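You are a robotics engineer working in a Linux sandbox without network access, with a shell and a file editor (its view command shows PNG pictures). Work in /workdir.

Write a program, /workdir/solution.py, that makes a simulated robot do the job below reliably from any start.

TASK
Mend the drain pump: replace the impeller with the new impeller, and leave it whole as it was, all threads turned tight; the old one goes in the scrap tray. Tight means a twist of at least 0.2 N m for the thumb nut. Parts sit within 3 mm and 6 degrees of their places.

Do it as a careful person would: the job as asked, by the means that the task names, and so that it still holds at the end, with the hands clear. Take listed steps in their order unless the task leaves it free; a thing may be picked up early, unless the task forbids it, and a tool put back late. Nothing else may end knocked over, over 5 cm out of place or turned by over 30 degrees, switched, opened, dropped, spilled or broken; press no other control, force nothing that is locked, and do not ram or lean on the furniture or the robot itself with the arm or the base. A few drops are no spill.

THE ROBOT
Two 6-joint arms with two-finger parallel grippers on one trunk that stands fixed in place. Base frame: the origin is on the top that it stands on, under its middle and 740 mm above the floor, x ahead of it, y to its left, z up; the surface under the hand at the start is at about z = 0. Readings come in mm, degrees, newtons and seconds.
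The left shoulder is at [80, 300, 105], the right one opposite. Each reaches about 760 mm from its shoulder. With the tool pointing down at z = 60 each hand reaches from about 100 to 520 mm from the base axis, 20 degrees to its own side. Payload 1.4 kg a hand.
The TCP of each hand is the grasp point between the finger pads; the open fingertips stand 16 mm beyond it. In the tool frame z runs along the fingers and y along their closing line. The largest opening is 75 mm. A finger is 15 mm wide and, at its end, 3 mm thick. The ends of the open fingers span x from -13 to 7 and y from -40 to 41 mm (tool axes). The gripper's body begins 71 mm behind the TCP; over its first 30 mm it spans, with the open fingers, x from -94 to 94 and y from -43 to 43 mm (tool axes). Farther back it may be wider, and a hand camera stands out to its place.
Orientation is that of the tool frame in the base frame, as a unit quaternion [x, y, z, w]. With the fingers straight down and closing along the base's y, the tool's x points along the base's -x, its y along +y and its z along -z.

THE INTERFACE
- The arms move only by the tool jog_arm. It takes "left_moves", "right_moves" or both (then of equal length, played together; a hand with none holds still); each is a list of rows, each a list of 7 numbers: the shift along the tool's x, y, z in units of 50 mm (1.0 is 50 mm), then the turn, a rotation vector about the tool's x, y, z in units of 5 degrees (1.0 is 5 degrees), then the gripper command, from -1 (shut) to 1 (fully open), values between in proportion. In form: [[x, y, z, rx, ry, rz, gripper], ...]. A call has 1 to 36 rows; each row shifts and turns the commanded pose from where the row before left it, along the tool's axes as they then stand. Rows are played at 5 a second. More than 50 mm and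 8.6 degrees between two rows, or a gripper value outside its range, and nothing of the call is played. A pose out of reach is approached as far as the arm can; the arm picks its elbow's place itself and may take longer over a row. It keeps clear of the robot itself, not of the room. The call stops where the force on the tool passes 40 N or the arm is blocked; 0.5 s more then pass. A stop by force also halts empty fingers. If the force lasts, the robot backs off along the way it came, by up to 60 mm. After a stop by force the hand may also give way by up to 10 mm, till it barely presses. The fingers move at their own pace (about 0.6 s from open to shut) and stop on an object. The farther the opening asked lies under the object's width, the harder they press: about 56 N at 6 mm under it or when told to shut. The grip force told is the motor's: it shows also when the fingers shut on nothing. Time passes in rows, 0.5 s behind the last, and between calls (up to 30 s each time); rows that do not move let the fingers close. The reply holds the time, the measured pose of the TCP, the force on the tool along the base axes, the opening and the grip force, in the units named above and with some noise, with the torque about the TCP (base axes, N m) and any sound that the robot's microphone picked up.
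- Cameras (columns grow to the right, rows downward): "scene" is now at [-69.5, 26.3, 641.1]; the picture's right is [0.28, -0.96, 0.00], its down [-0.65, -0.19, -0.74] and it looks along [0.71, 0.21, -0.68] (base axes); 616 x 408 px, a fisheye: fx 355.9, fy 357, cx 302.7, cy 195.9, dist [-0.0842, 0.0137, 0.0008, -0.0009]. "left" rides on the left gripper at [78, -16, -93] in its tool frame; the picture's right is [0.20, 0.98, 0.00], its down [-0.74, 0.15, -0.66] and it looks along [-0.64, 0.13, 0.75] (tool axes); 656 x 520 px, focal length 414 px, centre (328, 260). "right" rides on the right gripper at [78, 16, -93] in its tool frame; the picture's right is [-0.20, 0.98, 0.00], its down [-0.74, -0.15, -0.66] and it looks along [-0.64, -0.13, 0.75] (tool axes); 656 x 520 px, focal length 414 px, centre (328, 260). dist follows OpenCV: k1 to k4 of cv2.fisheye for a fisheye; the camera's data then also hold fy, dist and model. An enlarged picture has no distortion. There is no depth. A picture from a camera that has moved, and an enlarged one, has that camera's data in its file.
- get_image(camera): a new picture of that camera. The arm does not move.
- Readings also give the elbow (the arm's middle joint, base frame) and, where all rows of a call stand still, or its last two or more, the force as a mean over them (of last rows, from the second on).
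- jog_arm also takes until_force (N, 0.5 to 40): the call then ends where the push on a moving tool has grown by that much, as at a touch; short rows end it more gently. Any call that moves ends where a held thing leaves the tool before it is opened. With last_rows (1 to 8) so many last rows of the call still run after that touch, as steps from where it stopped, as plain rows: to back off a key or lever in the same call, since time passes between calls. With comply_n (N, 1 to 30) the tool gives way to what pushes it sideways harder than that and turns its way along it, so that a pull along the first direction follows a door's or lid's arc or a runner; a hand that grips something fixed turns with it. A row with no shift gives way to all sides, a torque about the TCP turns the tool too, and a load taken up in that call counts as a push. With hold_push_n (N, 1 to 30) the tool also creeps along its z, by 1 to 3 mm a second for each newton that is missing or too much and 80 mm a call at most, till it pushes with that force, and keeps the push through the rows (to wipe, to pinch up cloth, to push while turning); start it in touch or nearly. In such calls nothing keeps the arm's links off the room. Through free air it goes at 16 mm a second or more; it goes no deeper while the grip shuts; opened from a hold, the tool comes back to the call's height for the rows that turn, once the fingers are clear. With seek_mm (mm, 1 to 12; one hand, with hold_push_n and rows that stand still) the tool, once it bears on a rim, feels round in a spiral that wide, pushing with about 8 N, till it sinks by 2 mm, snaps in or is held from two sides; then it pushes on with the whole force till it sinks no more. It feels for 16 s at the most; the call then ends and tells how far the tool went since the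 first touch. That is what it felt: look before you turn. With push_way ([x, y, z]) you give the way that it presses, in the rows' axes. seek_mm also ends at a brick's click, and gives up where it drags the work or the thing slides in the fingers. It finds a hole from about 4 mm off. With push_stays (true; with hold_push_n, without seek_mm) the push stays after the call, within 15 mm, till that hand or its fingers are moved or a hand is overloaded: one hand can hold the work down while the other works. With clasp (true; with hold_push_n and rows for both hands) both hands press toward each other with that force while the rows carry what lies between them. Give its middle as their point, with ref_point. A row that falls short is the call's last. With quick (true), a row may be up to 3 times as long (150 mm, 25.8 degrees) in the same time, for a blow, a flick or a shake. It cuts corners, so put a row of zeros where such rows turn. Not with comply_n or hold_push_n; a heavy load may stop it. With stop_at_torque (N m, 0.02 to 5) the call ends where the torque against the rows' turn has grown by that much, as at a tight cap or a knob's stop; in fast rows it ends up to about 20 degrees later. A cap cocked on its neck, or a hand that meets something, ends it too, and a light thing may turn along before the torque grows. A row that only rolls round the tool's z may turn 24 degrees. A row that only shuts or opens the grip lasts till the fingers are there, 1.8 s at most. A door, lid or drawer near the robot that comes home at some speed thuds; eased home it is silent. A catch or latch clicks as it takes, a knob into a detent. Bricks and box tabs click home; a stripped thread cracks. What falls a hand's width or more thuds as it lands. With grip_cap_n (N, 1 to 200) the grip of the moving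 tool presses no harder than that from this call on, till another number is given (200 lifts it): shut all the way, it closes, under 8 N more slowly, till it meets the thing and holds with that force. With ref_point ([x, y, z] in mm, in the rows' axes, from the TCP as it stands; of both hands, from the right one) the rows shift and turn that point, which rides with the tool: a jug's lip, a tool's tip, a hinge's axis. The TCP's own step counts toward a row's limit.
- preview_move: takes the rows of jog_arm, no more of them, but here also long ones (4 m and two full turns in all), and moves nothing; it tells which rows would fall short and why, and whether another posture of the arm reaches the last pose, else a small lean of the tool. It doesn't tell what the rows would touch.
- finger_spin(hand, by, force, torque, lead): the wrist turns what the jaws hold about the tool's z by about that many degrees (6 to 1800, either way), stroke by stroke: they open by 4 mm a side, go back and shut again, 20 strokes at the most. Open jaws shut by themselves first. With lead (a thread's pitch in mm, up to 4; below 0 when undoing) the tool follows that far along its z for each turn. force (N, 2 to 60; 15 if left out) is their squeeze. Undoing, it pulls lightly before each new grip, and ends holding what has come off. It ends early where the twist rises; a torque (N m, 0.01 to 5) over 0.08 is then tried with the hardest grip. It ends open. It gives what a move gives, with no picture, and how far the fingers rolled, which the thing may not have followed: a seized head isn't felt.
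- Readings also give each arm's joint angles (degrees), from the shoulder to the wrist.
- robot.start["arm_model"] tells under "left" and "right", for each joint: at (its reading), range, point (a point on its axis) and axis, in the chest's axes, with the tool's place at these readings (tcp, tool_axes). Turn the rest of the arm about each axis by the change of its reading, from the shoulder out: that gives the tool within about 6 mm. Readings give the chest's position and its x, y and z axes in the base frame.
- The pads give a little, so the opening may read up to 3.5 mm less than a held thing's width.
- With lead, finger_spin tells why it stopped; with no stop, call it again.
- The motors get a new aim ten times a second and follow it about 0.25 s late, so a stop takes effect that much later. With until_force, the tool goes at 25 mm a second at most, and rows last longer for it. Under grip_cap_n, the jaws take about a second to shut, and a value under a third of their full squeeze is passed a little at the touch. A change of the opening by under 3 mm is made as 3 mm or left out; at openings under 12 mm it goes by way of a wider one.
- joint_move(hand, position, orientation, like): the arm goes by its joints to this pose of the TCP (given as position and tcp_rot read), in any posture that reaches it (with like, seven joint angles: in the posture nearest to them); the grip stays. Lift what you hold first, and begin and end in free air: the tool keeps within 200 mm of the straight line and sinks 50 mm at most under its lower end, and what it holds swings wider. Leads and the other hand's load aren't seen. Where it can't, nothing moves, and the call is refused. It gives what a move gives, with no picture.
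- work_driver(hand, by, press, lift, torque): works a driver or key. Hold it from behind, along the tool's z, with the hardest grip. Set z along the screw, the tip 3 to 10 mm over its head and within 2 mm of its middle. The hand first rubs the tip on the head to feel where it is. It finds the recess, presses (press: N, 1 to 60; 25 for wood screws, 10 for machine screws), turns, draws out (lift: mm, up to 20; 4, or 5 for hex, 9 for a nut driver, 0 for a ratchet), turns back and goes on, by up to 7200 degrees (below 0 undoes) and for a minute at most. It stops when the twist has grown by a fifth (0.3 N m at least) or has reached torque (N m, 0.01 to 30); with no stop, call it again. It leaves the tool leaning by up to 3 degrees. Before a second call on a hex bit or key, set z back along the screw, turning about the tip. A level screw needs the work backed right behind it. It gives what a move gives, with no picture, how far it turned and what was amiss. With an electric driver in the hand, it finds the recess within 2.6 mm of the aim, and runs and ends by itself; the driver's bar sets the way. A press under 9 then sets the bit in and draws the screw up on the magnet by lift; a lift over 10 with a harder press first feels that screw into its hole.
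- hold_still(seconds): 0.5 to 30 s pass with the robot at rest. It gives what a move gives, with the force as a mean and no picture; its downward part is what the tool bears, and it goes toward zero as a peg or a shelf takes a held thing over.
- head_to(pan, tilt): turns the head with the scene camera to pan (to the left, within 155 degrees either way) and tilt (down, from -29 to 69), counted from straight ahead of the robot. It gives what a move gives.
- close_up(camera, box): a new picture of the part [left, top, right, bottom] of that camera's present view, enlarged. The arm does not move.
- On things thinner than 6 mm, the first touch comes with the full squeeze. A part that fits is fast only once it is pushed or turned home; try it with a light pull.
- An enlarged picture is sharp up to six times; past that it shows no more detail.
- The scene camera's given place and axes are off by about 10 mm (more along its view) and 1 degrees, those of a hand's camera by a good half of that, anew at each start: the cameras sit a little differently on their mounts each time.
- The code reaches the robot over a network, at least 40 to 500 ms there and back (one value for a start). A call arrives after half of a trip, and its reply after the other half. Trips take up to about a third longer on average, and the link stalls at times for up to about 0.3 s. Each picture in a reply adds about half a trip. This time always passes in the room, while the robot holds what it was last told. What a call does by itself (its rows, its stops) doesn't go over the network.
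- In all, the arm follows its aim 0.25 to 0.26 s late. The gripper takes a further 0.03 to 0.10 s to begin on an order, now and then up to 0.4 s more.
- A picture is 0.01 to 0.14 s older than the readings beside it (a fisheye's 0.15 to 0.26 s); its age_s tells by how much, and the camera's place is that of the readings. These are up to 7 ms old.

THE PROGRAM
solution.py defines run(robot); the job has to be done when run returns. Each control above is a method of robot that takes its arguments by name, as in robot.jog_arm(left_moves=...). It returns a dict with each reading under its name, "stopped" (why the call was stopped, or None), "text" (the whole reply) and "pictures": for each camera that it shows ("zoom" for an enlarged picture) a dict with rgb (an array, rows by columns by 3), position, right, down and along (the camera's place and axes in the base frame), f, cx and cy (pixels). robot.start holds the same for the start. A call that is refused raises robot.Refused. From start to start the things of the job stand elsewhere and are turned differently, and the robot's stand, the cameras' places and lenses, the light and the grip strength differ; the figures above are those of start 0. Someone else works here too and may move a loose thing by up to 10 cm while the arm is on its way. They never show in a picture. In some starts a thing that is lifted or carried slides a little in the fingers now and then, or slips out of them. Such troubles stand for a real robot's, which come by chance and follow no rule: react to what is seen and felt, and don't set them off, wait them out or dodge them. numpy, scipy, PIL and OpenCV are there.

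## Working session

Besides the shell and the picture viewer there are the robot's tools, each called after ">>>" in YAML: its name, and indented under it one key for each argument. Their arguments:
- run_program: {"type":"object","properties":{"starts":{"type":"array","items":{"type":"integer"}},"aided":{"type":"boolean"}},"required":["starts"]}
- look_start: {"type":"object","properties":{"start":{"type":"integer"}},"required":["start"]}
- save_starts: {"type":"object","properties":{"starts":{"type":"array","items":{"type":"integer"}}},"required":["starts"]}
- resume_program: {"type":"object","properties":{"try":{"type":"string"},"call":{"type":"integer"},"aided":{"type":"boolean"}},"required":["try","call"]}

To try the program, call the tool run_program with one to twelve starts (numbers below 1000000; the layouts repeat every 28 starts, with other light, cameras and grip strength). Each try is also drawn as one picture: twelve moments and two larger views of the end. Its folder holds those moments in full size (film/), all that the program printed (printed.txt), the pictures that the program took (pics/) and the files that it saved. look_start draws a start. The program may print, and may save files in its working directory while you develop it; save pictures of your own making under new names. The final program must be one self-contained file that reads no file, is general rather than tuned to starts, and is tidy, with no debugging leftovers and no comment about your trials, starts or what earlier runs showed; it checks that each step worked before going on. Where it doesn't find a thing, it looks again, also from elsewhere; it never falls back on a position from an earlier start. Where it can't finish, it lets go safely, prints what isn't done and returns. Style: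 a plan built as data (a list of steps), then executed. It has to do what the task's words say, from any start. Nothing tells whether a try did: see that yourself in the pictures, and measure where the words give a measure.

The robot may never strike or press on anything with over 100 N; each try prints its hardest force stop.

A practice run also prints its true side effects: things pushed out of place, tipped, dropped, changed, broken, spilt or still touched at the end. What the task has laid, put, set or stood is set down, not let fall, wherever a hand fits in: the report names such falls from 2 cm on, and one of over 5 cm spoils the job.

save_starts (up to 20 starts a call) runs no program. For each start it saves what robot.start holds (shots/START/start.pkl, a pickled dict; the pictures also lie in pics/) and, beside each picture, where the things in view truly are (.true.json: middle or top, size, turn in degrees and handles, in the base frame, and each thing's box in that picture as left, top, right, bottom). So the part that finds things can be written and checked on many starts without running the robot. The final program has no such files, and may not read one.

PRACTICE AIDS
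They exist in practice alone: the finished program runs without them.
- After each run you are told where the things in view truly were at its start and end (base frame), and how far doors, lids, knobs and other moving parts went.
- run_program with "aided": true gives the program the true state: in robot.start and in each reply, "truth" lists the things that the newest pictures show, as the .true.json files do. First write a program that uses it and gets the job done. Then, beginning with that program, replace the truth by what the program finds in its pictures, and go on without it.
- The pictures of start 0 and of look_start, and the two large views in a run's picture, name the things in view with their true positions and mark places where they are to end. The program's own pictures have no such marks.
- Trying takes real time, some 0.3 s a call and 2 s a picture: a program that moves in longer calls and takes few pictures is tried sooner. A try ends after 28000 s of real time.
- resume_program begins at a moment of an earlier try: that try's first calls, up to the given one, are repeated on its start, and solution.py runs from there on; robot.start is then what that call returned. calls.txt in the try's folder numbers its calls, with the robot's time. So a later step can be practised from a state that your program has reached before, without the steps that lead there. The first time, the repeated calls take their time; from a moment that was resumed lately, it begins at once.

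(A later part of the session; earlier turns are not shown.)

```bash
cd /workdir && ls && wc -l src/*.py && cat mk.sh && ls runs | tail -20
```

```text
dev
mk.sh
mont.py
pics
runs
shots
solution.py
src
start0
  153 src/10_geometry.py
  145 src/20_shapes.py
  236 src/30_vision.py
  189 src/40_arm.py
  184 src/50_things.py
  213 src/60_bench.py
  191 src/70_scout.py
  315 src/75_skills.py
   56 src/80_plan.py
 1682 total
#!/bin/bash
# mk.sh [python line] : src + logging harness (+ a line such as 'UNTIL=6' or 'RESUME="/workdir/runs/../step4.pkl"')
cd /workdir; cat src/*.py dev/dbg.py dev/full.py > solution.py; for l in "$@"; do echo "$l" >> solution.py; done
python -c "import ast;ast.parse(open('solution.py').read())"
033_start45
033_start5
033_start58
033_start65
033_start72
034_start0
034_start1
034_start11
034_start3
034_start4
034_start8
035_start0
035_start1
035_start11
035_start12
035_start16
035_start17
035_start4
035_start8
036_start9
```

```bash
cd /workdir && cat src/10_geometry.py src/20_shapes.py src/30_vision.py
```

```text
"""Mend the drain pump: swap its impeller, scrap the old one, and close it up tight.

Lengths are in mm and angles in degrees. A pose is a 4 x 4 matrix.
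"""
from collections import namedtuple
from contextlib import suppress
from functools import lru_cache, partial
from itertools import product

import cv2
import numpy as np
from scipy.spatial.transform import Rotation


class Trouble(Exception):
    """A step did not work."""


# ---------------------------------------------------------------- geometry

def rx(angle):
    c, s = np.cos(np.radians(angle)), np.sin(np.radians(angle))
    return np.array([[1, 0, 0], [0, c, -s], [0, s, c]])


def ry(angle):
    c, s = np.cos(np.radians(angle)), np.sin(np.radians(angle))
    return np.array([[c, 0, s], [0, 1, 0], [-s, 0, c]])


def rz(angle):
    c, s = np.cos(np.radians(angle)), np.sin(np.radians(angle))
    return np.array([[c, -s, 0], [s, c, 0], [0, 0, 1]])


def frame(R=np.eye(3), p=(0, 0, 0)):
    T = np.eye(4)
    T[:3, :3], T[:3, 3] = R, p
    return T


def shift(x=0, y=0, z=0):
    return frame(p=(x, y, z))


def inv(T):
    return frame(T[:3, :3].T, -T[:3, :3].T @ T[:3, 3])


def act(T, points):
    return np.asarray(points, float) @ T[:3, :3].T + T[:3, 3]


def twist(v):
    return frame(Rotation.from_rotvec(v[3:], degrees=True).as_matrix(), v[:3])


def untwist(T):
    return np.r_[T[:3, 3], Rotation.from_matrix(T[:3, :3]).as_rotvec(degrees=True)]


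def norm(v, axis=None):
    return np.linalg.norm(v, axis=axis)


def wrap(angle, period=360):
    return (angle + period / 2) % period - period / 2


def heading(T):
    return np.degrees(np.arctan2(T[1, 0], T[0, 0]))


def lean(T):
    """The angle between a pose's z and the upright."""
    return np.degrees(np.arccos(np.clip(T[2, 2], -1, 1)))


def standing(xy, yaw=0, z=0):
    return frame(rz(yaw), (xy[0], xy[1], z))


def pointing_down(p, yaw, tilt=0):
    """A tool pose; with a tilt the fingers point away from the hand's camera."""
    return frame(rz(yaw) @ np.diag([-1., 1, -1]) @ ry(-tilt), p)


def between(A, B, mm, degrees=6):
    """Poses along the straight way from A to B, without A."""
    v = untwist(inv(A) @ B)
    n = int(np.ceil(max(norm(v[:3]) / mm, norm(v[3:]) / degrees, 1e-6)))
    return [A @ twist(v * (i + 1) / n) for i in range(n)]


# -------------------------------------------------------------- kinematics

SIDE = {'left': 1, 'right': -1}
LIMITS = np.array([[-148, 173], [-88, 118], [2, 175], [-88, 88], [2, 178], [-118, 118]], float)
UPPER_ARM, FOREARM, FOREARM_BEND, WRIST = 264.0, 252.24, 13.76, 74.0
WRIST_TO_TCP, WRIST_MOTOR = np.array([44.2, 0, 166.2]), np.array([-70, 0, 0])


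def arm_root(side):
    return np.array([60., 300 * SIDE[side], 105])


def arm_chain(side, q):
    """The tool's pose, and the places of shoulder, elbow, both wrist joints and the motor that juts out there."""
    s = SIDE[side]
    R = rz(-s * q[0])
    joints = [arm_root(side) + R @ [20, 0, 0]]
    links = (0, 0, UPPER_ARM), ry(-FOREARM_BEND) @ [0, 0, FOREARM], (0, 0, WRIST)
    for angle, link in zip(q[1:4], links):
        R = R @ ry(angle)
        joints.append(joints[-1] + R @ link)
    joints.append(joints[-1] + R @ WRIST_MOTOR)
    R = R @ rx(-s * (q[4] - 90)) @ rz(-s * q[5])
    return frame(R, joints[3] + R @ WRIST_TO_TCP), np.array(joints)


def forward(side, q):
    return arm_chain(side, q)[0]


def inverse(side, T):
    """Joint angles for a tool pose; beyond reach, the elbow's angle is out of range."""
    s, R = SIDE[side], T[:3, :3]
    w = T[:3, 3] - R @ WRIST_TO_TCP - arm_root(side)
    swing = np.degrees(np.arctan2(w[1], w[0]))
    R = rz(-swing) @ R
    yaw = np.degrees(np.arcsin(np.clip(-R[1, 2], -1, 1)))
    pitch = np.degrees(np.arctan2(R[0, 2], R[2, 2])) % 360
    R = rx(-yaw) @ ry(-pitch) @ R
    roll = np.degrees(np.arctan2(R[1, 0], R[0, 0]))
    out = np.hypot(w[0], w[1]) - 20 - WRIST * np.sin(np.radians(pitch))
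    up = w[2] - WRIST * np.cos(np.radians(pitch))
    c = (out ** 2 + up ** 2 - UPPER_ARM ** 2 - FOREARM ** 2) / (2 * UPPER_ARM * FOREARM)
    bend = np.arccos(c) if abs(c) <= 1 else -1.
    shoulder = np.degrees(np.arctan2(out, up) - np.arctan2(FOREARM * np.sin(bend), UPPER_ARM + FOREARM * c))
    elbow = np.degrees(bend) + FOREARM_BEND
    return np.array([-s * swing, shoulder, elbow, pitch - shoulder - elbow, 90 - s * yaw, -s * roll])


def joint_room(q):
    """How far the nearest joint is from its end."""
    return min((q - LIMITS[:, 0]).min(), (LIMITS[:, 1] - q).min())


def joint_steps(a, b, degrees):
    n = int(abs(b - a).max() / degrees) + 1
    return [a + (b - a) * (i + 1) / n for i in range(n)]


# ------------------------------------------------------------------ shapes

Solid = namedtuple('Solid', 'round colour R centre half')
ROD_AXES = {'x': ry(90), 'y': rx(-90), 'z': np.eye(3)}


def rod(colour, radius, low, high, at=(0, 0), axis='z'):
    centre = np.insert(np.array(at, float), 'xyz'.index(axis), (low + high) / 2)
    return Solid(True, colour, ROD_AXES[axis], centre, np.array([radius, radius, (high - low) / 2]))


def block(colour, x, y, z, R=np.eye(3)):
    spans = np.array([x, y, z], float)
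    return Solid(False, colour, R, R @ spans.mean(1), (spans[:, 1] - spans[:, 0]) / 2)


def strut(a, b, radius):
    """A rod from one point to another."""
    way = np.subtract(b, a)
    R = rz(np.degrees(np.arctan2(way[1], way[0]))) @ ry(np.degrees(np.arccos(way[2] / norm(way))))
    return Solid(True, 'robot', R, np.add(a, b) / 2, np.array([radius, radius, norm(way) / 2]))


def both(size):
    return -size, size


def hole(radius, z, at=(0, 0)):
    return rod('black', radius, z, z + .05, at)


def moved(shape, T):
    return [s._replace(R=T[:3, :3] @ s.R, centre=act(T, s.centre)) for s in shape]


def grown(shape, mm):
    return [s._replace(half=s.half + mm) for s in shape]


def bounds(shape):
    """The lowest and highest x, y and z of a shape."""
    corners = np.array([s.centre + way * (abs(s.R) @ s.half) for s in shape for way in both(1)])
    return np.c_[corners.min(0), corners.max(0)]


def impeller(colour):
    vanes = [block(colour, both(18.5), both(1), (0, 12), rz(angle)) for angle in (30, 90, 150)]
    return [rod(colour, 18.9, 0, 1.8), rod(colour, 7.2, 0, 23.8), *vanes]


# Each shape stands on z = 0, with the line of the pump's two studs along x.
STUD, STUD_TOP = 46, 138
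BASE = [
    block('slate', both(75), both(49.9), (0, 4.5)),
    block('black', both(29.9), both(22.1), (4.5, 33)),
    block('copper', both(18), (22, 42.8), (8.7, 39.6)),
    rod('black', 17, 33, 52.5),
    rod('black', 32.9, 52.5, 59.1),
    block('black', both(55.2), both(10.1), (53.6, 58.7)),
    rod('orange', 29.1, 59.1, 64.1),
    hole(23.2, 64.1),
    rod('steel', 2.9, 64.1, 77.3),
    *[rod('steel', 4, 4.5, 6.2, (x, y)) for x in both(65.5) for y in both(40.2)],
    *[rod('steel', 2.6, 58.7, 137.1, (x, 0)) for x in both(STUD)]]
VOLUTE = [
    rod('grey', 27.9, 0, 30),
    block('grey', both(40), both(1.5), (0, 30)),
    rod('grey', 9.3, 0, 65.7, (18.5, 13.6), 'x'),
    *[rod('grey', 8, 0, 30, (x, 0)) for x in both(STUD)],
    *[hole(3.4, 30, (x, 0)) for x in both(STUD)],
    hole(9.2, 30)]
CHAMBER = [
    rod('blue', 27.6, 0, 26.1),
    block('blue', both(40), both(1.5), (0, 28.7)),
    rod('blue', 9.4, -67.5, 0, (-18.2, 14.2), 'x'),
    rod('black', 20.4, 26.1, 29.9),
    block('black', both(2.8), both(17.8), (29.9, 33.4)),
    *[rod('blue', 8, 0, 29.9, (x, 0)) for x in both(STUD)],
    *[hole(3.4, 29.9, (x, 0)) for x in both(STUD)]]
NUT = [rod('brass', 12.7, 5.4, 15), rod('brass', 7.1, 0, 5.4), hole(3, 15), hole(3, -.05)]
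TRAY_FLOOR = 4
TRAY = [
    block('red', both(53), both(48), (0, TRAY_FLOOR)),
    *[rod('red', 6, 0, 21.5, (x, y)) for x in both(49) for y in both(44)],
    *[block('red', (52.5, 55), both(44), (0, 21.5), rz(angle)) for angle in (0, 180)],
    *[block('red', both(49), (47.5, 50), (0, 21.5), rz(angle)) for angle in (0, 180)]]
LEAFLET = [block('white', both(210), (0, 2), (0, 306), rx(-30)), block('white', both(210), (4, 193), (0, 2))]

# What the robot keeps its hands out of: the mast, its foot and the feet of the arms.
MAST = strut((33, 0, 0), (-188, 0, 600), 28)
STAND = [
    MAST,
    rod('robot', 60, -50, 70, (-8, 0)),
    *[rod('robot', 67, -50, 135, (60, y)) for y in both(300)],
    *[rod('robot', 52, y - 110, y + 110, (60, 25), 'y') for y in both(300)]]

# The outer front edge and the inner back edge of a finger; y counts from its pad.
FINGER_EDGES = (
    np.array([[5.4, 3.53, 14], [5.38, 4.59, 8], [5.4, 6.01, 0], [5.32, 7.45, -8], [5.62, 10.31, -16],
              [5.56, 14.6, -26], [5.6, 18.75, -36], [5.54, 22.99, -46]]),
    np.array([[-9.17, .06, 14], [-21.84, .37, 0], [-34.64, 1.33, -14], [-47.53, 2.17, -28]]))


# ------------------------------------------------------------ keeping clear

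class Obstacles:
    def __init__(self, solids):
        self.round, _, self.R, self.centre, self.half = (np.array(column) for column in zip(*solids))

    def gaps(self, balls):
        """How far each ball, given as x, y, z and radius, is from the nearest solid."""
        p = abs((balls[:, :3] - self.centre[:, None]) @ self.R)
        p[self.round, :, 0] = p[self.round, :, 1] = norm(p[self.round, :, :2], 2)
        d = p - self.half[:, None]
        d[self.round, :, 1] = -np.inf
        return (norm(np.maximum(d, 0), 2) + np.minimum(d.max(2), 0)).min(0) - balls[:, 3]


@lru_cache(None)
def hand_balls(side, opening):
    """Balls that fill a hand and its camera, in the tool's frame."""
    balls = [(x, y, -92, 22) for x in (-74, -44, -14) for y in both(22)]
    balls += [(-44, 0, -130, 45), (20, 0, -92, 22), (52, -10 * SIDE[side], -95, 22), (87, -18 * SIDE[side], -104, 24)]
    balls += [(x, y, -63, 6) for x in range(-100, 1, 20) for y in both(opening / 2 + 19)]
    for z, thickness in (16, 3), (8, 5), (0, 6), (-10, 8), (-22, 12), (-36, 18), (-52, 24):
        back, r = -7 - .9 * (17 - z), thickness / 2
        balls += [(x, y, z, r) for x in np.linspace(back + r, 5.4 - r, int(2 - back / 14)) for y in both(opening / 2 + r)]
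    return np.array(balls, float)


def arm_balls(side, q, hand):
    """The balls of a hand, followed by those of its arm, and the places of the arm's joints."""
    T, joints = arm_chain(side, q)
    along, radii = [.65, 1, 1.25, 1.5, 1.75, 2, 3, 3.5, 4], [40, 55, 42, 40, 40, 48, 42, 40, 40]
    links = [np.interp(along, range(5), column) for column in joints.T]
    return np.r_[np.c_[act(T, hand[:, :3]), hand[:, 3]], np.c_[(*links, radii)]], joints


def arm_solids(side, q):
    T, joints = arm_chain(side, q)
    links = [strut(a + .15 * (a - b), b + .15 * (b - a), 48) for a, b in zip(joints[:-1], joints[1:])]
    return [*links, *moved([block('robot', (-105, 110), both(55), (-150, -60)),
                            block('robot', (-70, 6), both(60), (-60, 18))], T)]


# ------------------------------------------------ fitting shapes to pictures

Edges = namedtuple('Edges', 'points pixels normals weights')
Fit = namedtuple('Fit', 'pose cov score count')
POOR_IN_SHADING = 'black', 'orange', 'red'
EDGE_GAP = 3.5  # pixels
SEEN, FOUND, SURELY_FOUND = .5, .6, .75  # scores of a fit


class Picture:
    """A picture without distortion. Poses given to it are in its camera's frame."""

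    def __init__(self, data, scale=1):
        self.rgb = cv2.resize(data['rgb'], None, fx=scale, fy=scale, interpolation=cv2.INTER_AREA)
        self.f, self.centre = data['f'] * scale, np.array([data['cx'], data['cy']]) * scale - .5
        self.size = np.array(self.rgb.shape[1::-1])
        U, _, V = np.linalg.svd(np.c_[data['right'], data['down'], data['along']])
        self.camera = frame(U @ V, data['position'])
        self.hidden = np.zeros(self.rgb.shape[:2], np.uint8)
        root = np.sqrt(cv2.GaussianBlur(self.rgb.astype(np.float32), (0, 0), .7) + 8)
        grey = root.mean(2, keepdims=True)
        self.tones = np.concatenate([grey, 1.2 * (root - grey)], 2)
        self.ridge_maps = None

    def project(self, points):
        return points[..., :2] / np.maximum(points[..., 2:], 1) * self.f + self.centre

    def rays(self, pixels):
        return np.c_[(pixels - self.centre) / self.f, np.ones(len(pixels))]

    def hide(self, points, margin):
        """Leave the hull of these points out of all fits."""
        hull = cv2.convexHull(self.project(points).clip(-5000, 5000).astype(np.int32))
        cv2.fillConvexPoly(self.hidden, hull, 1)
        cv2.polylines(self.hidden, [hull], True, 1, 2 * margin)

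    def shows(self, pixels):
        inside = ((pixels > 4) & (pixels < self.size - 5)).all(1)
        u, v = pixels[inside].round().astype(int).T
        inside[inside] = self.hidden[v, u] == 0
        return inside

    def cast(self, bodies, pixels):
        """Depth, solid's number and face normal of the first thing under each pixel."""
        rays = self.rays(pixels)
        depth, which, normal = np.full(len(rays), 1e9), np.full(len(rays), -1), np.zeros((len(rays), 3))
        for k, (solid, T) in enumerate((s, T) for shape, T in bodies for s in shape):
            R = T[:3, :3] @ solid.R
            o, d = -(act(T, solid.centre) @ R) / solid.half, rays @ R / solid.half
            d[abs(d) < 1e-12] = 1e-12
            a, b = (-1 - o) / d, (1 - o) / d
            near, far = np.minimum(a, b), np.maximum(a, b)
            if solid.round:
                A, B = d[:, 0] ** 2 + d[:, 1] ** 2, d[:, :2] @ o[:2]
                D = B * B - A * (o[:2] @ o[:2] - 1)
                root = np.sqrt(np.maximum(D, 0))
                near[:, 0] = near[:, 1] = np.where(D > 0, (-B - root) / A, 1e9)
                far[:, 0] = far[:, 1] = (root - B) / A
            t = near.max(1)
            hit = np.flatnonzero((t < far.min(1)) & (t > 0) & (t < depth))
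            face = near[hit].argmax(1)
            n = np.eye(3)[face] * -np.sign(d[hit])
            if solid.round:
                n = np.where(face[:, None] < 2, (o + t[hit, None] * d[hit]) * [1, 1, 0], n)
            depth[hit], which[hit], normal[hit] = t[hit], k, n @ R.T
        return depth, which, normal

    def across(self, T, points, tangents):
        """Pixels and edge normals of points, and whether their edge is seen from its side."""
        seen = act(T, points)
        pixels = self.project(seen)
        step = self.project(act(T, points + .1 * tangents)) - pixels
        length = norm(step, 1) + 1e-9
        return pixels, step[:, ::-1] * [1, -1] / length[:, None], (seen[:, 2] > 20) & (length * seen[:, 2] > .02 * self.f)

    def edges(self, shape, T, others=()):
        """The edges of a shape that should show, every few pixels."""
        step = EDGE_GAP * norm(act(T, shape[0].centre)) / self.f
        lines = [outline(solid, inv(T)[:3, 3], step) for solid in shape]
        points, tangents = (np.vstack(part) for part in zip(*lines))
        owner = np.repeat(np.arange(len(shape)), [len(p) for p, _ in lines])
        pixels, normals, ok = self.across(T, points, tangents)
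        ok &= self.shows(pixels)
        points, owner, pixels, normals = points[ok], owner[ok], pixels[ok], normals[ok]
        bodies = [(shape, T), *others]
        beside = pixels + np.array([-2.5, -.3, .3, 2.5])[:, None, None] * normals
        depth, which, face = self.cast(bodies, beside.reshape(-1, 2))
        depth, which, face = depth.reshape(4, -1), which.reshape(4, -1), face.reshape(4, -1, 3)
        colour = np.array([s.colour for body in bodies for s in body[0]] + [''])[which]
        crease = ((face[:-1] * face[1:]).sum(2) < .6) & (which[:-1] >= 0) & (which[1:] >= 0) & (colour[1:] != 'red')
        contrast = colour[:-1] != colour[1:]
        ok = (which[1:3] == owner).any(0) & (depth[1:3].min(0) > act(T, points)[:, 2] - 2.5)
        ok &= ~(crease | contrast)[::2].any(0)
        ok &= contrast[1] | ((crease[1] | (abs(depth[1] - depth[2]) > 4)) & ~np.isin(colour[1], POOR_IN_SHADING))
        return Edges(points[ok], pixels[ok], normals[ok], np.where(contrast[1], 1, .5)[ok])

    def match(self, edges, reach):
        """For each edge point the nearest strong change of tone across it, and its strength."""
        steps = np.arange(-reach - 2, reach + 2.01, .5)
        along, profile = edges.normals[:, ::-1] * [1, -1], 0
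        for k in (-1.2, 0, 1.2):
            at = ((edges.pixels + k * along)[:, None] + steps[:, None] * edges.normals[:, None]).astype(np.float32)
            profile = profile + cv2.remap(self.tones, at, None, cv2.INTER_LINEAR, borderMode=cv2.BORDER_REPLICATE) / 3
        change, steps = norm(profile[:, 4:] - profile[:, :-4], 2), steps[3:-3]
        before, here, after = change[:, :-2], change[:, 1:-1], change[:, 2:]
        merit = ((here >= after) & (here > before)) * np.minimum(here, 2) * np.exp(-.5 * (steps / (.8 * reach)) ** 2)
        best = np.arange(len(merit)), merit.argmax(1)
        a, b, c = before[best], here[best], after[best]
        offset = steps[best[1]] + .25 * np.clip((a - c) / np.minimum(a - 2 * b + c, -1e-6), -1, 1)
        return edges.pixels + offset[:, None] * edges.normals, (merit[best] > 0) * np.clip((b - .25) / .75, 0, 1)

    def support(self, edges, chance=.45):
        """How many pixels' length of the edges the picture bears out, beyond the share that chance would."""
        if not len(edges.points):
            return 0
        goals, strength = self.match(edges, 3)
        return EDGE_GAP * (strength * (norm(goals - edges.pixels, 1) < 2) - chance) @ edges.weights

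    def ridges(self):
        """Half-size maps of edge strength, for eight directions."""
        if self.ridge_maps is None:
            soft = cv2.GaussianBlur(self.tones, (0, 0), 1.2)
            gx, gy = cv2.Sobel(soft, -1, 1, 0) / 8, cv2.Sobel(soft, -1, 0, 1) / 8
            maps = []
            for angle in np.arange(8) * np.pi / 8:
                c, s = np.float32([np.cos(angle), np.sin(angle)])
                m = np.clip(norm(gx * c + gy * s, 2) - 1.5 * norm(gy * c - gx * s, 2), 0, .35) * (self.hidden == 0)
                m = cv2.GaussianBlur(cv2.dilate(m, np.ones((3, 3))), (0, 0), 1.5)[::2, ::2]
                maps.append(m - .7 * cv2.blur(m, (15, 15)))
            self.ridge_maps = np.array(maps)
        return self.ridge_maps

    def slide(self, edges, T, reach, scales):
        """Votes and poses, got by sliding and scaling the edges over the picture."""
        k, pad = int(reach / 2), 40
        maps = np.pad(self.ridges(), ((0, 0), (k + pad, k + pad), (k + pad, k + pad)))
        way = np.round(np.arctan2(edges.normals[:, 1], edges.normals[:, 0]) / np.pi * 8).astype(int) % 8
        middle = act(T, edges.points.mean(0))
        for scale in scales:
            scaled = frame(p=middle * (1 / scale - 1)) @ T
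            at = (self.project(act(scaled, edges.points)) / 2).round().astype(int) + pad
            at = at.clip(0, np.array(maps.shape[:0:-1]) - 2 * k - 1)
            votes = sum(w * maps[a, v:v + 2 * k + 1, u:u + 2 * k + 1] for (u, v), a, w in zip(at, way, edges.weights))
            v, u = np.unravel_index(votes.argmax(), votes.shape)
            step = np.array([u - k, v - k]) * 2 * middle[2] / scale / self.f
            yield votes.max() / np.sqrt(edges.weights.sum()), shift(*step) @ scaled

    def refine(self, edges_at, expected, cov, T, reaches):
        """Pull a pose onto the picture's edges; cov tells how far it may be from the expected one."""
        trust = np.linalg.inv(cov)
        for reach in reaches:
            edges = edges_at(T)
            if len(edges.points) < 12:
                return Fit(expected, cov, 0, 0)
            goals, strength = self.match(edges, reach)
            strength = strength * edges.weights
            for _ in range(4):
                seen = act(T, edges.points)
                miss = ((goals - self.project(seen)) * edges.normals).sum(1)
                slope = np.c_[edges.normals, -(edges.normals * seen[:, :2]).sum(1) / seen[:, 2]]
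                slope = slope * (self.f / seen[:, 2:]) @ T[:3, :3]
                J = np.c_[slope, np.radians(np.cross(edges.points, slope))]
                w = strength / (1 + (miss / max(.6, reach / 3)) ** 2) ** 2 / 3
                H = J.T @ (J * w[:, None]) + trust
                T = T @ twist(np.linalg.solve(H, J.T @ (w * miss) - trust @ untwist(inv(expected) @ T)))
        return Fit(T, np.linalg.inv(H), (strength * (abs(miss) < 1)).sum() / edges.weights.sum(), len(miss))

    def fit(self, edges_at, expected, cov, wide=0, scales=(.89, .925, .96, 1, 1.04, 1.08, 1.12), turns=(np.eye(3),)):
        """The best pose near the expected one, or within so many pixels of it at one of these turns."""
        slid = []
        for guess in [expected @ frame(turn) for turn in turns if wide]:
            edges = edges_at(guess)
            if len(edges.points) >= 12:
                slid += [(votes, guess, T) for votes, T in self.slide(edges, guess, wide, scales)]
        starts = [(0, expected, expected), *sorted(slid, key=lambda start: -start[0])[:4]]
        return max((self.refine(edges_at, guess, cov, T, (10, 8, 6, 4, 3, 2)) for _, guess, T in starts),
                   key=lambda fit: fit.score)


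def outline(solid, eye, step):
    """Points and tangents on a solid's edges and silhouettes."""
    points, tangents = [], []

    def line(through, axis):
        n = max(1, int(2 * solid.half[axis] / step))
        row = np.tile(np.array(through, float), (n, 1))
        row[:, axis] = (np.arange(n) + .5) / n * 2 - 1
        points.append(row)
        tangents.append(np.tile(np.eye(3)[axis], (n, 1)))

    if solid.round:
        a = np.linspace(0, 2 * np.pi, max(10, int(2 * np.pi * solid.half[0] / step)), endpoint=False)
        for end in both(1):
            points.append(np.c_[np.cos(a), np.sin(a), np.full(len(a), end)])
            tangents.append(np.c_[-np.sin(a), np.cos(a), 0 * a])
        x, y, _ = (eye - solid.centre) @ solid.R / solid.half
        if np.hypot(x, y) > 1:
            for a in np.arctan2(y, x) + np.array(both(np.arccos(1 / np.hypot(x, y)))):
                line((np.cos(a), np.sin(a), 0), 2)
    else:
        for axis in range(3):
            for u in both(1):
                for v in both(1):
                    line(np.insert([u, v], axis, 0), axis)
    return np.vstack(points) * solid.half @ solid.R.T + solid.centre, np.vstack(tangents) @ solid.R.T


def finger_edges(picture, T, width):
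    """The silhouettes of both fingers, as their own camera sees them."""
    points, tangents = [], []
    for side in both(1):
        for line in FINGER_EDGES:
            line = (line + [0, width / 2, 0]) * [1, side, 1]
            for a, b in zip(line[:-1], line[1:]):
                n = int(abs(a[2] - b[2]) / 1.5)
                points.append(a + (np.arange(n)[:, None] + .5) / n * (b - a))
                tangents.append(np.tile((b - a) / norm(b - a), (n, 1)))
    points = np.vstack(points)
    pixels, normals, ok = picture.across(T, points, np.vstack(tangents))
    ok &= picture.shows(pixels) & ((points[:, 0] > 0) | (np.sign(points[:, 1]) * inv(T)[1, 3] < width / 2 - 6))
    return Edges(points[ok], pixels[ok], normals[ok], np.ones(ok.sum()))


def hide_gripper(picture, T, width):
    tip = [[5.4, 0, 17], [-7, 0, 17], [5.4, 3, 17], [5.4, 7.5, -8], [5.4, 0, -8], [-29, 1, -8]]
    root = [[5.4, 7.5, -8], [5.4, 0, -8], [-29, 1, -8], [5.5, 26, -52], [5.5, 26, -70], [5.5, 2, -70], [-78, 4, -60]]
    for side in both(1):
        for hull in (tip, root):
            picture.hide(act(T, (np.array(hull) + [0, width / 2, 0]) * [1, side, 1]), 4)
    picture.hide(act(T, [[x, y, z] for x in (-100, 4) for y in both(62) for z in (-57, -75)]), 4)


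def spread(*deviations):
    return np.diag(np.square(np.array(deviations, float)))
```

```bash
cd /workdir && cat src/40_arm.py src/50_things.py
```

```text
# --------------------------------------------------------------------- arms

OPEN = 75
STIFFNESS = np.radians([80, 80, 80, 10, 10, 10])  # N m a degree
FRICTION = np.array([.3, .6, .55, .6, .5, .4])  # how far a joint stays behind its aim
PLAY = np.array([.13, 0, 0, .03, .07, .03])  # how far a link stays behind its motor


class Arm:
    """One soft arm. Its true joint angles are its readings plus offsets that its camera keeps up to date."""

    def __init__(self, robot, side):
        self.robot, self.side, self.opening = robot, side, OPEN
        self.offsets, self.doubt = np.zeros(6), spread(1.2, 1.5, 1.5, 2.5, 2, 2.5)
        self.q, self.play, self.heard, self.dead_ends = None, np.zeros(6), '', []
        self.note(robot.start)
        self.command = forward(side, self.q)
        self.mount = inv(self.command) @ Picture(robot.start['pictures'][side]).camera
        self.eye = self.mount

    def note(self, reply):
        R = Rotation.from_quat(reply[self.side + '_tcp_rot']).as_matrix()
        q = inverse(self.side, frame(R, reply[self.side + '_position']))
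        if self.q is not None:
            play = np.clip(self.play + q - self.q, -PLAY, PLAY)
            self.offsets, self.play = self.offsets + self.play - play, play
            self.doubt = self.doubt + spread(.5, .6, .6, .7, .6, .7) * min(1, .03 + norm(q - self.q) / 40)
        self.q, self.width, self.angles = q, reply[self.side + '_width'], list(reply[self.side + '_joint angles'])
        self.moment = np.array(reply[self.side + '_moment'])
        self.heard += str(reply.get('heard', ''))
        return reply

    @property
    def pose(self):
        return forward(self.side, self.q + self.offsets)

    def joints(self, T):
        """The readings at which the tool truly has this pose."""
        return inverse(self.side, T) - self.offsets

    def slopes(self):
        """How the tool shifts and turns, along the base's axes, with each joint."""
        R, T = self.pose[:3, :3], self.pose
        steps = [untwist(inv(T) @ forward(self.side, self.q + self.offsets + .01 * e)) / .01 for e in np.eye(6)]
        return np.array([np.r_[R @ step[:3], R @ step[3:]] for step in steps]).T

    def rows(self, aims, mm=45, degrees=8.3):
        rows, grip = [], float(np.clip(self.opening / OPEN * 2 - 1, -1, 1))
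        for aim in aims:
            for T in between(self.command, aim, mm, degrees):
                rows.append([*(untwist(inv(self.command) @ T) / [50, 50, 50, 5, 5, 5]).tolist(), grip])
                self.command = T
        return rows

    def jog(self, rows, **options):
        """Play rows. Returns False if a torque that was watched for cut them short."""
        for i in range(0, len(rows), 36):
            reply = self.note(self.robot.jog_arm(**{self.side + '_moves': rows[i:i + 36]}, **options))
            if reply['stopped']:
                self.resume_command()
                if 'torque grew' in reply['stopped']:
                    return False
                raise Trouble(reply['stopped'])
            if 'out of reach' in reply['text']:
                self.resume_command()
                self.dead_ends.append(self.q)
                raise Trouble(f'the {self.side} arm cannot go on this way')
        return True

    def aim(self, q):
        return forward(self.side, np.clip(q, LIMITS[:, 0] + .3, LIMITS[:, 1] - .3))

    def follow(self, path, wait=0, **options):
        """Go through joint readings, leading each joint by what its friction holds back."""
        aims = [self.aim(q + FRICTION * np.clip((q - last) / .35, -1, 1)) for last, q in zip([self.q, *path], path)]
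        sizes = (60, 25) if options.get('quick') else ()
        return self.jog(self.rows([self.command] * wait + aims, *sizes), **options)

    def line(self, T, mm=15):
        """Move the tool straight to a pose, by so many mm a row."""
        self.follow([self.joints(P) for P in between(self.pose, T, mm)])

    def miss(self, T):
        """How far the tool's place and heading are from a pose, by parts and in all."""
        miss = np.r_[(T - self.pose)[:3, 3], wrap(heading(T) - heading(self.pose))]
        return miss, norm(miss * [1, 1, .4, .7])

    def nudge(self, T, mm):
        """Correct a small miss to within so many mm. Friction holds the joints that are not needed."""
        used, lead = [0, 1, 3, 5], np.zeros(6)
        for _ in range(4):
            miss, far = self.miss(T)
            if far < mm:
                break
            step = np.zeros(6)
            step[used] = np.linalg.solve(self.slopes()[[0, 1, 2, 5]][:, used], miss)
            way = np.sign(step) * (abs(step) > np.array([.11, .3, 1, .13, 1, .8]) * mm)
            lead = np.where(way == np.sign(lead), lead + way * .15, .7 * way * FRICTION)
            self.jog(self.rows([self.aim(self.q + step + lead)]))

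    def raised(self, T, mm):
        """A pose, raised by the shoulder alone; along that way the tool does not stray."""
        return forward(self.side, inverse(self.side, T) + np.eye(6)[1] * mm / self.slopes()[2, 1])

    def lower(self, T, beyond=20):
        """Go down toward a pose until the tool stays behind its aim. Returns its height over the pose."""
        aim, lags = self.pose[2, 3] - T[2, 3], [3]
        while aim > -beyond and lags[-1] < np.median(lags) + 4:
            aim -= 10 if aim > 16 and len(lags) > 3 else 4
            self.follow([self.joints(shift(z=aim) @ T)])
            lags.append(self.pose[2, 3] - T[2, 3] - aim)
        return self.pose[2, 3] - T[2, 3]

    def pull(self, most):
        """Aim ever higher, by so many mm at most. Tells whether the tool came along."""
        start = self.pose
        for aim in range(9, most + 1, 5):
            self.follow([self.joints(shift(z=aim) @ start)])
            if self.pose[2, 3] - start[2, 3] > aim / 3:
                return True
        self.relax()
        return False

    def press(self, T, force):
        """Bear straight down with so many newtons on something that holds the tool at this pose."""
        torques = -force * np.degrees(self.slopes()[2]) / 1000
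        self.jog(self.rows([self.aim(self.joints(T) + torques / STIFFNESS)], 6, 2))

    def relax(self):
        """Stop pressing on whatever the tool touches."""
        self.jog(self.rows([self.aim(self.q)]))

    def fingers(self, opening):
        self.opening = opening
        self.jog(self.rows([self.command]))

    def grip(self, thing):
        self.fingers(0 if thing.tipped else thing.grasp.width - 10)
        if thing.tipped:
            thing.grasp = thing.grasp._replace(width=max(self.width, 10))
        if not self.holds(thing):
            raise Trouble(f'the fingers did not get hold of the {thing.name}')

    def holds(self, thing):
        return -5 < self.width - thing.grasp.width < 4

    def resume_command(self):
        """Make the commanded pose known: rows only tell how it changes, their sum drifts, and a stop moves it."""
        self.command = self.aim(self.q)
        self.note(self.robot.joint_move(
            hand=self.side, like=self.angles, position=self.command[:3, 3].tolist(),
            orientation=Rotation.from_matrix(self.command[:3, :3]).as_quat().tolist()))

    def look(self, lens=np.asarray):
        data = self.robot.get_image(camera=self.side)['pictures'][self.side]
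        picture = Picture(dict(data, rgb=lens(data['rgb'])))
        picture.camera = self.pose @ self.eye
        hide_gripper(picture, inv(self.eye), self.width)
        return picture

    def find_eye(self):
        """Measure where the camera sits on the hand, from the fingers in its picture."""
        picture = Picture(self.robot.get_image(camera=self.side)['pictures'][self.side])
        fit = picture.fit(lambda T: finger_edges(picture, T, self.width), inv(self.mount),
                          spread(8, 8, 8, .4, .4, .4), 70, np.arange(.84, 1.19, .03))
        if fit.score > .7:
            self.eye = inv(fit.pose)
        return fit.score > .7

    def sight(self, picture, shape, place, others, wide, slack):
        """Correct the joint offsets by a shape, and its place as far as slack allows. Returns the fit and the place."""
        def view(offsets):
            return inv(forward(self.side, self.q + offsets) @ self.eye) @ place
        expected = view(self.offsets)
        J = np.array([untwist(inv(expected) @ view(self.offsets + .01 * e)) / .01 for e in np.eye(6)]).T
        prior = J @ self.doubt @ J.T + slack
        edges_at = partial(picture.edges, shape, others=others)
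        fit = picture.fit(edges_at, expected, prior)
        if fit.score < SURELY_FOUND:
            fit = picture.fit(edges_at, expected, prior, wide)
        if fit.score > SEEN:
            place = place @ twist(slack @ np.linalg.solve(prior, untwist(inv(expected) @ fit.pose)))
            picture.camera = place @ inv(fit.pose)
            self.offsets = inverse(self.side, picture.camera @ inv(self.eye)) - self.q
            gain = np.linalg.solve(prior, J @ self.doubt).T
            self.doubt = self.doubt - gain @ (prior - fit.cov) @ gain.T
        return fit, place


# ------------------------------------------------------------------- things

# The height of the fingertips over a thing's foot, its width there, the opening to come with,
# the tool's headings from which it can be held, and how far the arm may strain to pull it off.
Grasp = namedtuple('Grasp', 'tips width opening turns pull')
ALL_ROUND = range(0, 360, 10)

# Where a part belongs on the pump, how far over that place it meets its stud or shaft,
# how far over it it comes to rest, and whether it has to be pressed home from there.
Seat = namedtuple('Seat', 'pose meets stays pressed')
HOME, NEARLY_HOME = 2.5, 3.8

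# The angles by which a thing may be tipped after a fall, and the height and width of the part to take it by then.
Falls = namedtuple('Falls', 'angles middle width')

# The patch of colour that gives a thing away, and a lens through which its outline shows best.
Cue = namedtuple('Cue', 'rgb height radius alone lens', defaults=[1.6, np.asarray])


def log_colour(rgb):
    """Brightness, red over green and blue over green."""
    return np.log(np.add(rgb, 12.)) @ [[1 / 3, 1, 0], [1 / 3, -1, -1], [1 / 3, 0, 1]]


def only_red(rgb):
    return np.uint8(255 * np.clip(5 * log_colour(rgb)[..., [1, 1, 1]] - 1.6, 0, 1))


def without_print(rgb):
    return cv2.morphologyEx(rgb, cv2.MORPH_CLOSE, np.ones((21, 21)))


class Thing:
    """A thing that stands on the table, sits on the pump or is held by an arm."""

    def __init__(self, name, shape, cue, period=360, grasp=None, seat=None, spout=None, falls=None):
        self.name, self.cue, self.seat, self.spout, self.falls = name, cue, seat, spout, falls
        self.upright, self.radius = (shape, period, grasp), abs(bounds(shape)[:2]).max()
        self.on = self.at = self.last_seen = None
        self.not_at = []
        self.tip(0)

    def tip(self, angle):
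        """Describe the thing as tipped by an angle about the y of its frame, which lies level under it."""
        (shape, self.period, self.grasp), lie = self.upright, np.eye(4)
        if angle:
            lie = frame(ry(angle)) @ shift(z=-self.falls.middle)
            height, width = -bounds(moved(shape, lie))[2, 0], self.falls.width
            lie = shift(z=height) @ lie
            self.period, self.grasp = 360, Grasp(max(height - 8, 1.5), width, width + 17, (0, 180), 14)
        if self.on:
            self.at = self.at @ self.lie @ inv(lie)
        self.tipped, self.lie, self.shape = angle, lie, moved(shape, lie)
        self.box = bounds(self.shape)

    def put(self, at, on=None):
        self.at, self.on = at, on

    def lose(self):
        self.last_seen = self.pose
        self.put(None)
        self.tip(0)

    def refute(self):
        self.not_at.append(self.pose)
        self.lose()

    @property
    def tips(self):
        """The angles by which the thing may be tipped; once it was lost, it may have fallen."""
        return (0, *self.falls.angles) if self.falls and self.last_seen is not None else (0,)

    @property
    def pose(self):
        return self.on.pose @ self.at if self.on else self.at

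    @property
    def rise(self):
        """How high a part on the pump sits over its seat."""
        return self.at[2, 3] - self.seat.pose[2, 3]

    @property
    def in_place(self):
        """Whether it sits on the pump, as low as it can be put."""
        return isinstance(self.on, Thing) and self.rise < (1 if self.seat.pressed else self.seat.stays + NEARLY_HOME)

    def tool(self, yaw, tilt):
        """The tool's pose for holding the thing, in the thing's frame."""
        T = pointing_down((0, 0, 0), yaw, tilt)
        pad, tip = act(T, (-4, 0, 12)), act(T, [(5.4, 0, 18), (-7, 0, 18)])[:, 2].min()
        return shift(-pad[0], -pad[1], self.grasp.tips - tip) @ T

    def balls(self):
        """Points all over the thing's box, in the frame of what carries it."""
        grid = list(product(*(np.linspace(low, high, 3) for low, high in self.box)))
        return np.c_[act(self.at, grid), np.zeros(len(grid))]


def the_things():
    blue, white = (20, 45, 97), (140, 145, 145)
    nut = partial(Thing, shape=NUT, cue=Cue((100, 72, 16), 10, 12), period=10,
                  grasp=Grasp(4.5, 25.4, 42, ALL_ROUND, 14), falls=Falls((44, 90, 180), 10.2, 25.4))
    rotor = partial(Thing, period=60, grasp=Grasp(13.5, 14.4, 32, ALL_ROUND, 60),
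                    seat=Seat(shift(z=64), 15, 3.5, True), falls=Falls((106, 127, 180), 6, 37.8))
    housing = partial(Thing, grasp=Grasp(7, 55.5, OPEN, (0, 180), 40))
    things = [
        Thing('pump', BASE, Cue(blue, 115, 28)),
        Thing('scrap tray', TRAY, Cue((100, 26, 28), 10, 45, lens=only_red), 180),
        Thing('leaflet', LEAFLET, Cue(white, 100, 150, 0, without_print), 120),
        rotor('new impeller', impeller('white'), Cue(white, 10, 17)),
        rotor('old impeller', impeller('brown'), Cue((95, 75, 50), 10, 17)),
        housing('volute', VOLUTE, Cue((115, 120, 125), 22, 28), seat=Seat(shift(z=65), 73, 0, False), spout=VOLUTE[2]),
        housing('lint chamber', CHAMBER, Cue(blue, 22, 28), seat=Seat(shift(z=95), 43, 0, False), spout=CHAMBER[2]),
        nut('first thumb nut', seat=Seat(shift(-STUD, 0, 125), 13, 5.5, False)),
        nut('second thumb nut', seat=Seat(shift(STUD, 0, 125), 13, 5.5, False))]
    return {thing.name: thing for thing in things}


# -------------------------------------------------------------- looking round

class View:
    """A whole picture of any camera, in which to look for things on the table."""

    def __init__(self, robot, name, pose=None):
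        self.robot, self.name = robot, name
        self.data = robot.get_image(camera=name)['pictures'][name]
        self.camera = Picture(self.data).camera if pose is None else pose
        self.size = np.array(self.data['rgb'].shape[1::-1])

    def pixels(self, points):
        data, p = self.data, act(inv(self.camera), points)
        off = norm(p[..., :2], -1) + 1e-9
        angle = np.minimum(np.arctan2(off, p[..., 2]), 1.3)
        far = angle * np.polyval([*data['dist'][::-1], 1], angle ** 2) if 'dist' in data else np.tan(angle)
        return p[..., :2] * (far / off)[..., None] * [data['f'], data.get('fy', data['f'])] + [data['cx'], data['cy']]

    def spots(self, cue, known):
        """The places, likeliest first, where a colour stands out; known solids count little, grazing sights not."""
        covered = np.zeros(self.size[::-1], np.uint8)
        for solid in known:
            hull = cv2.convexHull(self.pixels(outline(solid, self.camera[:3, 3], 20)[0]).astype(np.int32))
            cv2.fillConvexPoly(covered, hull, 1)
        wanted = log_colour(cue.rgb)
        tolerance = np.array([.7, *[.13 + .3 * norm(wanted[1:])] * 2])
        like = np.exp(-np.square((log_colour(self.data['rgb']) - wanted) / tolerance).sum(2))
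        like *= 1 - .85 * cv2.dilate(covered, np.ones((13, 13)))
        step = max(cue.radius / 5, 3)
        x, y = np.meshgrid(np.arange(-350, 600, step), np.arange(-600, 600, step))
        points = np.dstack([x, y, np.full_like(x, cue.height)])
        like = cv2.remap(like.astype(np.float32), self.pixels(points).astype(np.float32) - .5, None, cv2.INTER_LINEAR)
        like *= self.camera[2, 3] - cue.height > .35 * norm(points - self.camera[:3, 3], 2)
        patch, around = (cv2.GaussianBlur(like, (0, 0), size * cue.radius / step, borderType=cv2.BORDER_CONSTANT)
                         for size in (.6, 1.8))
        merit = patch - cue.alone * around
        peaks = (merit == cv2.dilate(merit, np.ones((7, 7)))) & (merit > .015)
        return points[peaks][np.argsort(-merit[peaks])]

    def close_up(self, point, radius):
        half = min(radius / norm(point - self.camera[:3, 3]) * self.data['f'], self.size.min() / 2)
        middle = self.pixels(point).clip(half, self.size - half)
        box = [int(value) for value in (*(middle - half), *(middle + half))]
        return self.robot.close_up(camera=self.name, box=box)['pictures']['zoom']

    def examine(self, data, thing, shape, spot, known):
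        """The score and the place of a shape that stands on the table near a spot, by a close-up of that."""
        data, eye = dict(data, rgb=thing.cue.lens(data['rgb'])), self.camera[:3, 3]
        others, away = [(known, inv(self.camera))], spot - eye
        place = standing(spot, np.degrees(np.arctan2(away[1], away[0])) - 90)
        rough = Picture(data, min(1, 70 * norm(away) / thing.radius / data['f']))
        for picture, reach, scales, turns in (
                (rough, min(40 + thing.cue.radius, 1.5 * thing.radius), (1,), np.arange(-thing.period / 2, thing.period / 2, 10)),
                (Picture(data), 8 + thing.radius / 8, (.975, 1, 1.025), np.arange(0, thing.period / 2 + 1, 90))):
            fit = picture.fit(lambda T: picture.edges(shape, T, others), inv(self.camera) @ place,
                              spread(25, 25, 20, 1.5, 1.5, 10), reach * picture.f / norm(away), scales, map(rz, turns))
            T = self.camera @ fit.pose
            place = standing(eye + (T[:3, 3] - eye) * eye[2] / (eye[2] - T[2, 3]), heading(T))
        if thing.falls:
            # A wrong side up can fit as well as the right one, but explains less of the picture.
            borne_out = picture.support(picture.edges(shape, fit.pose, others), .35) * norm(away) / picture.f
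            return .35 + borne_out / (13 * thing.radius), place
        in_sight = fit.count / max(len(picture.edges(shape, fit.pose).points), 80)
        return fit.score * min(in_sight / .6, 1), place
```

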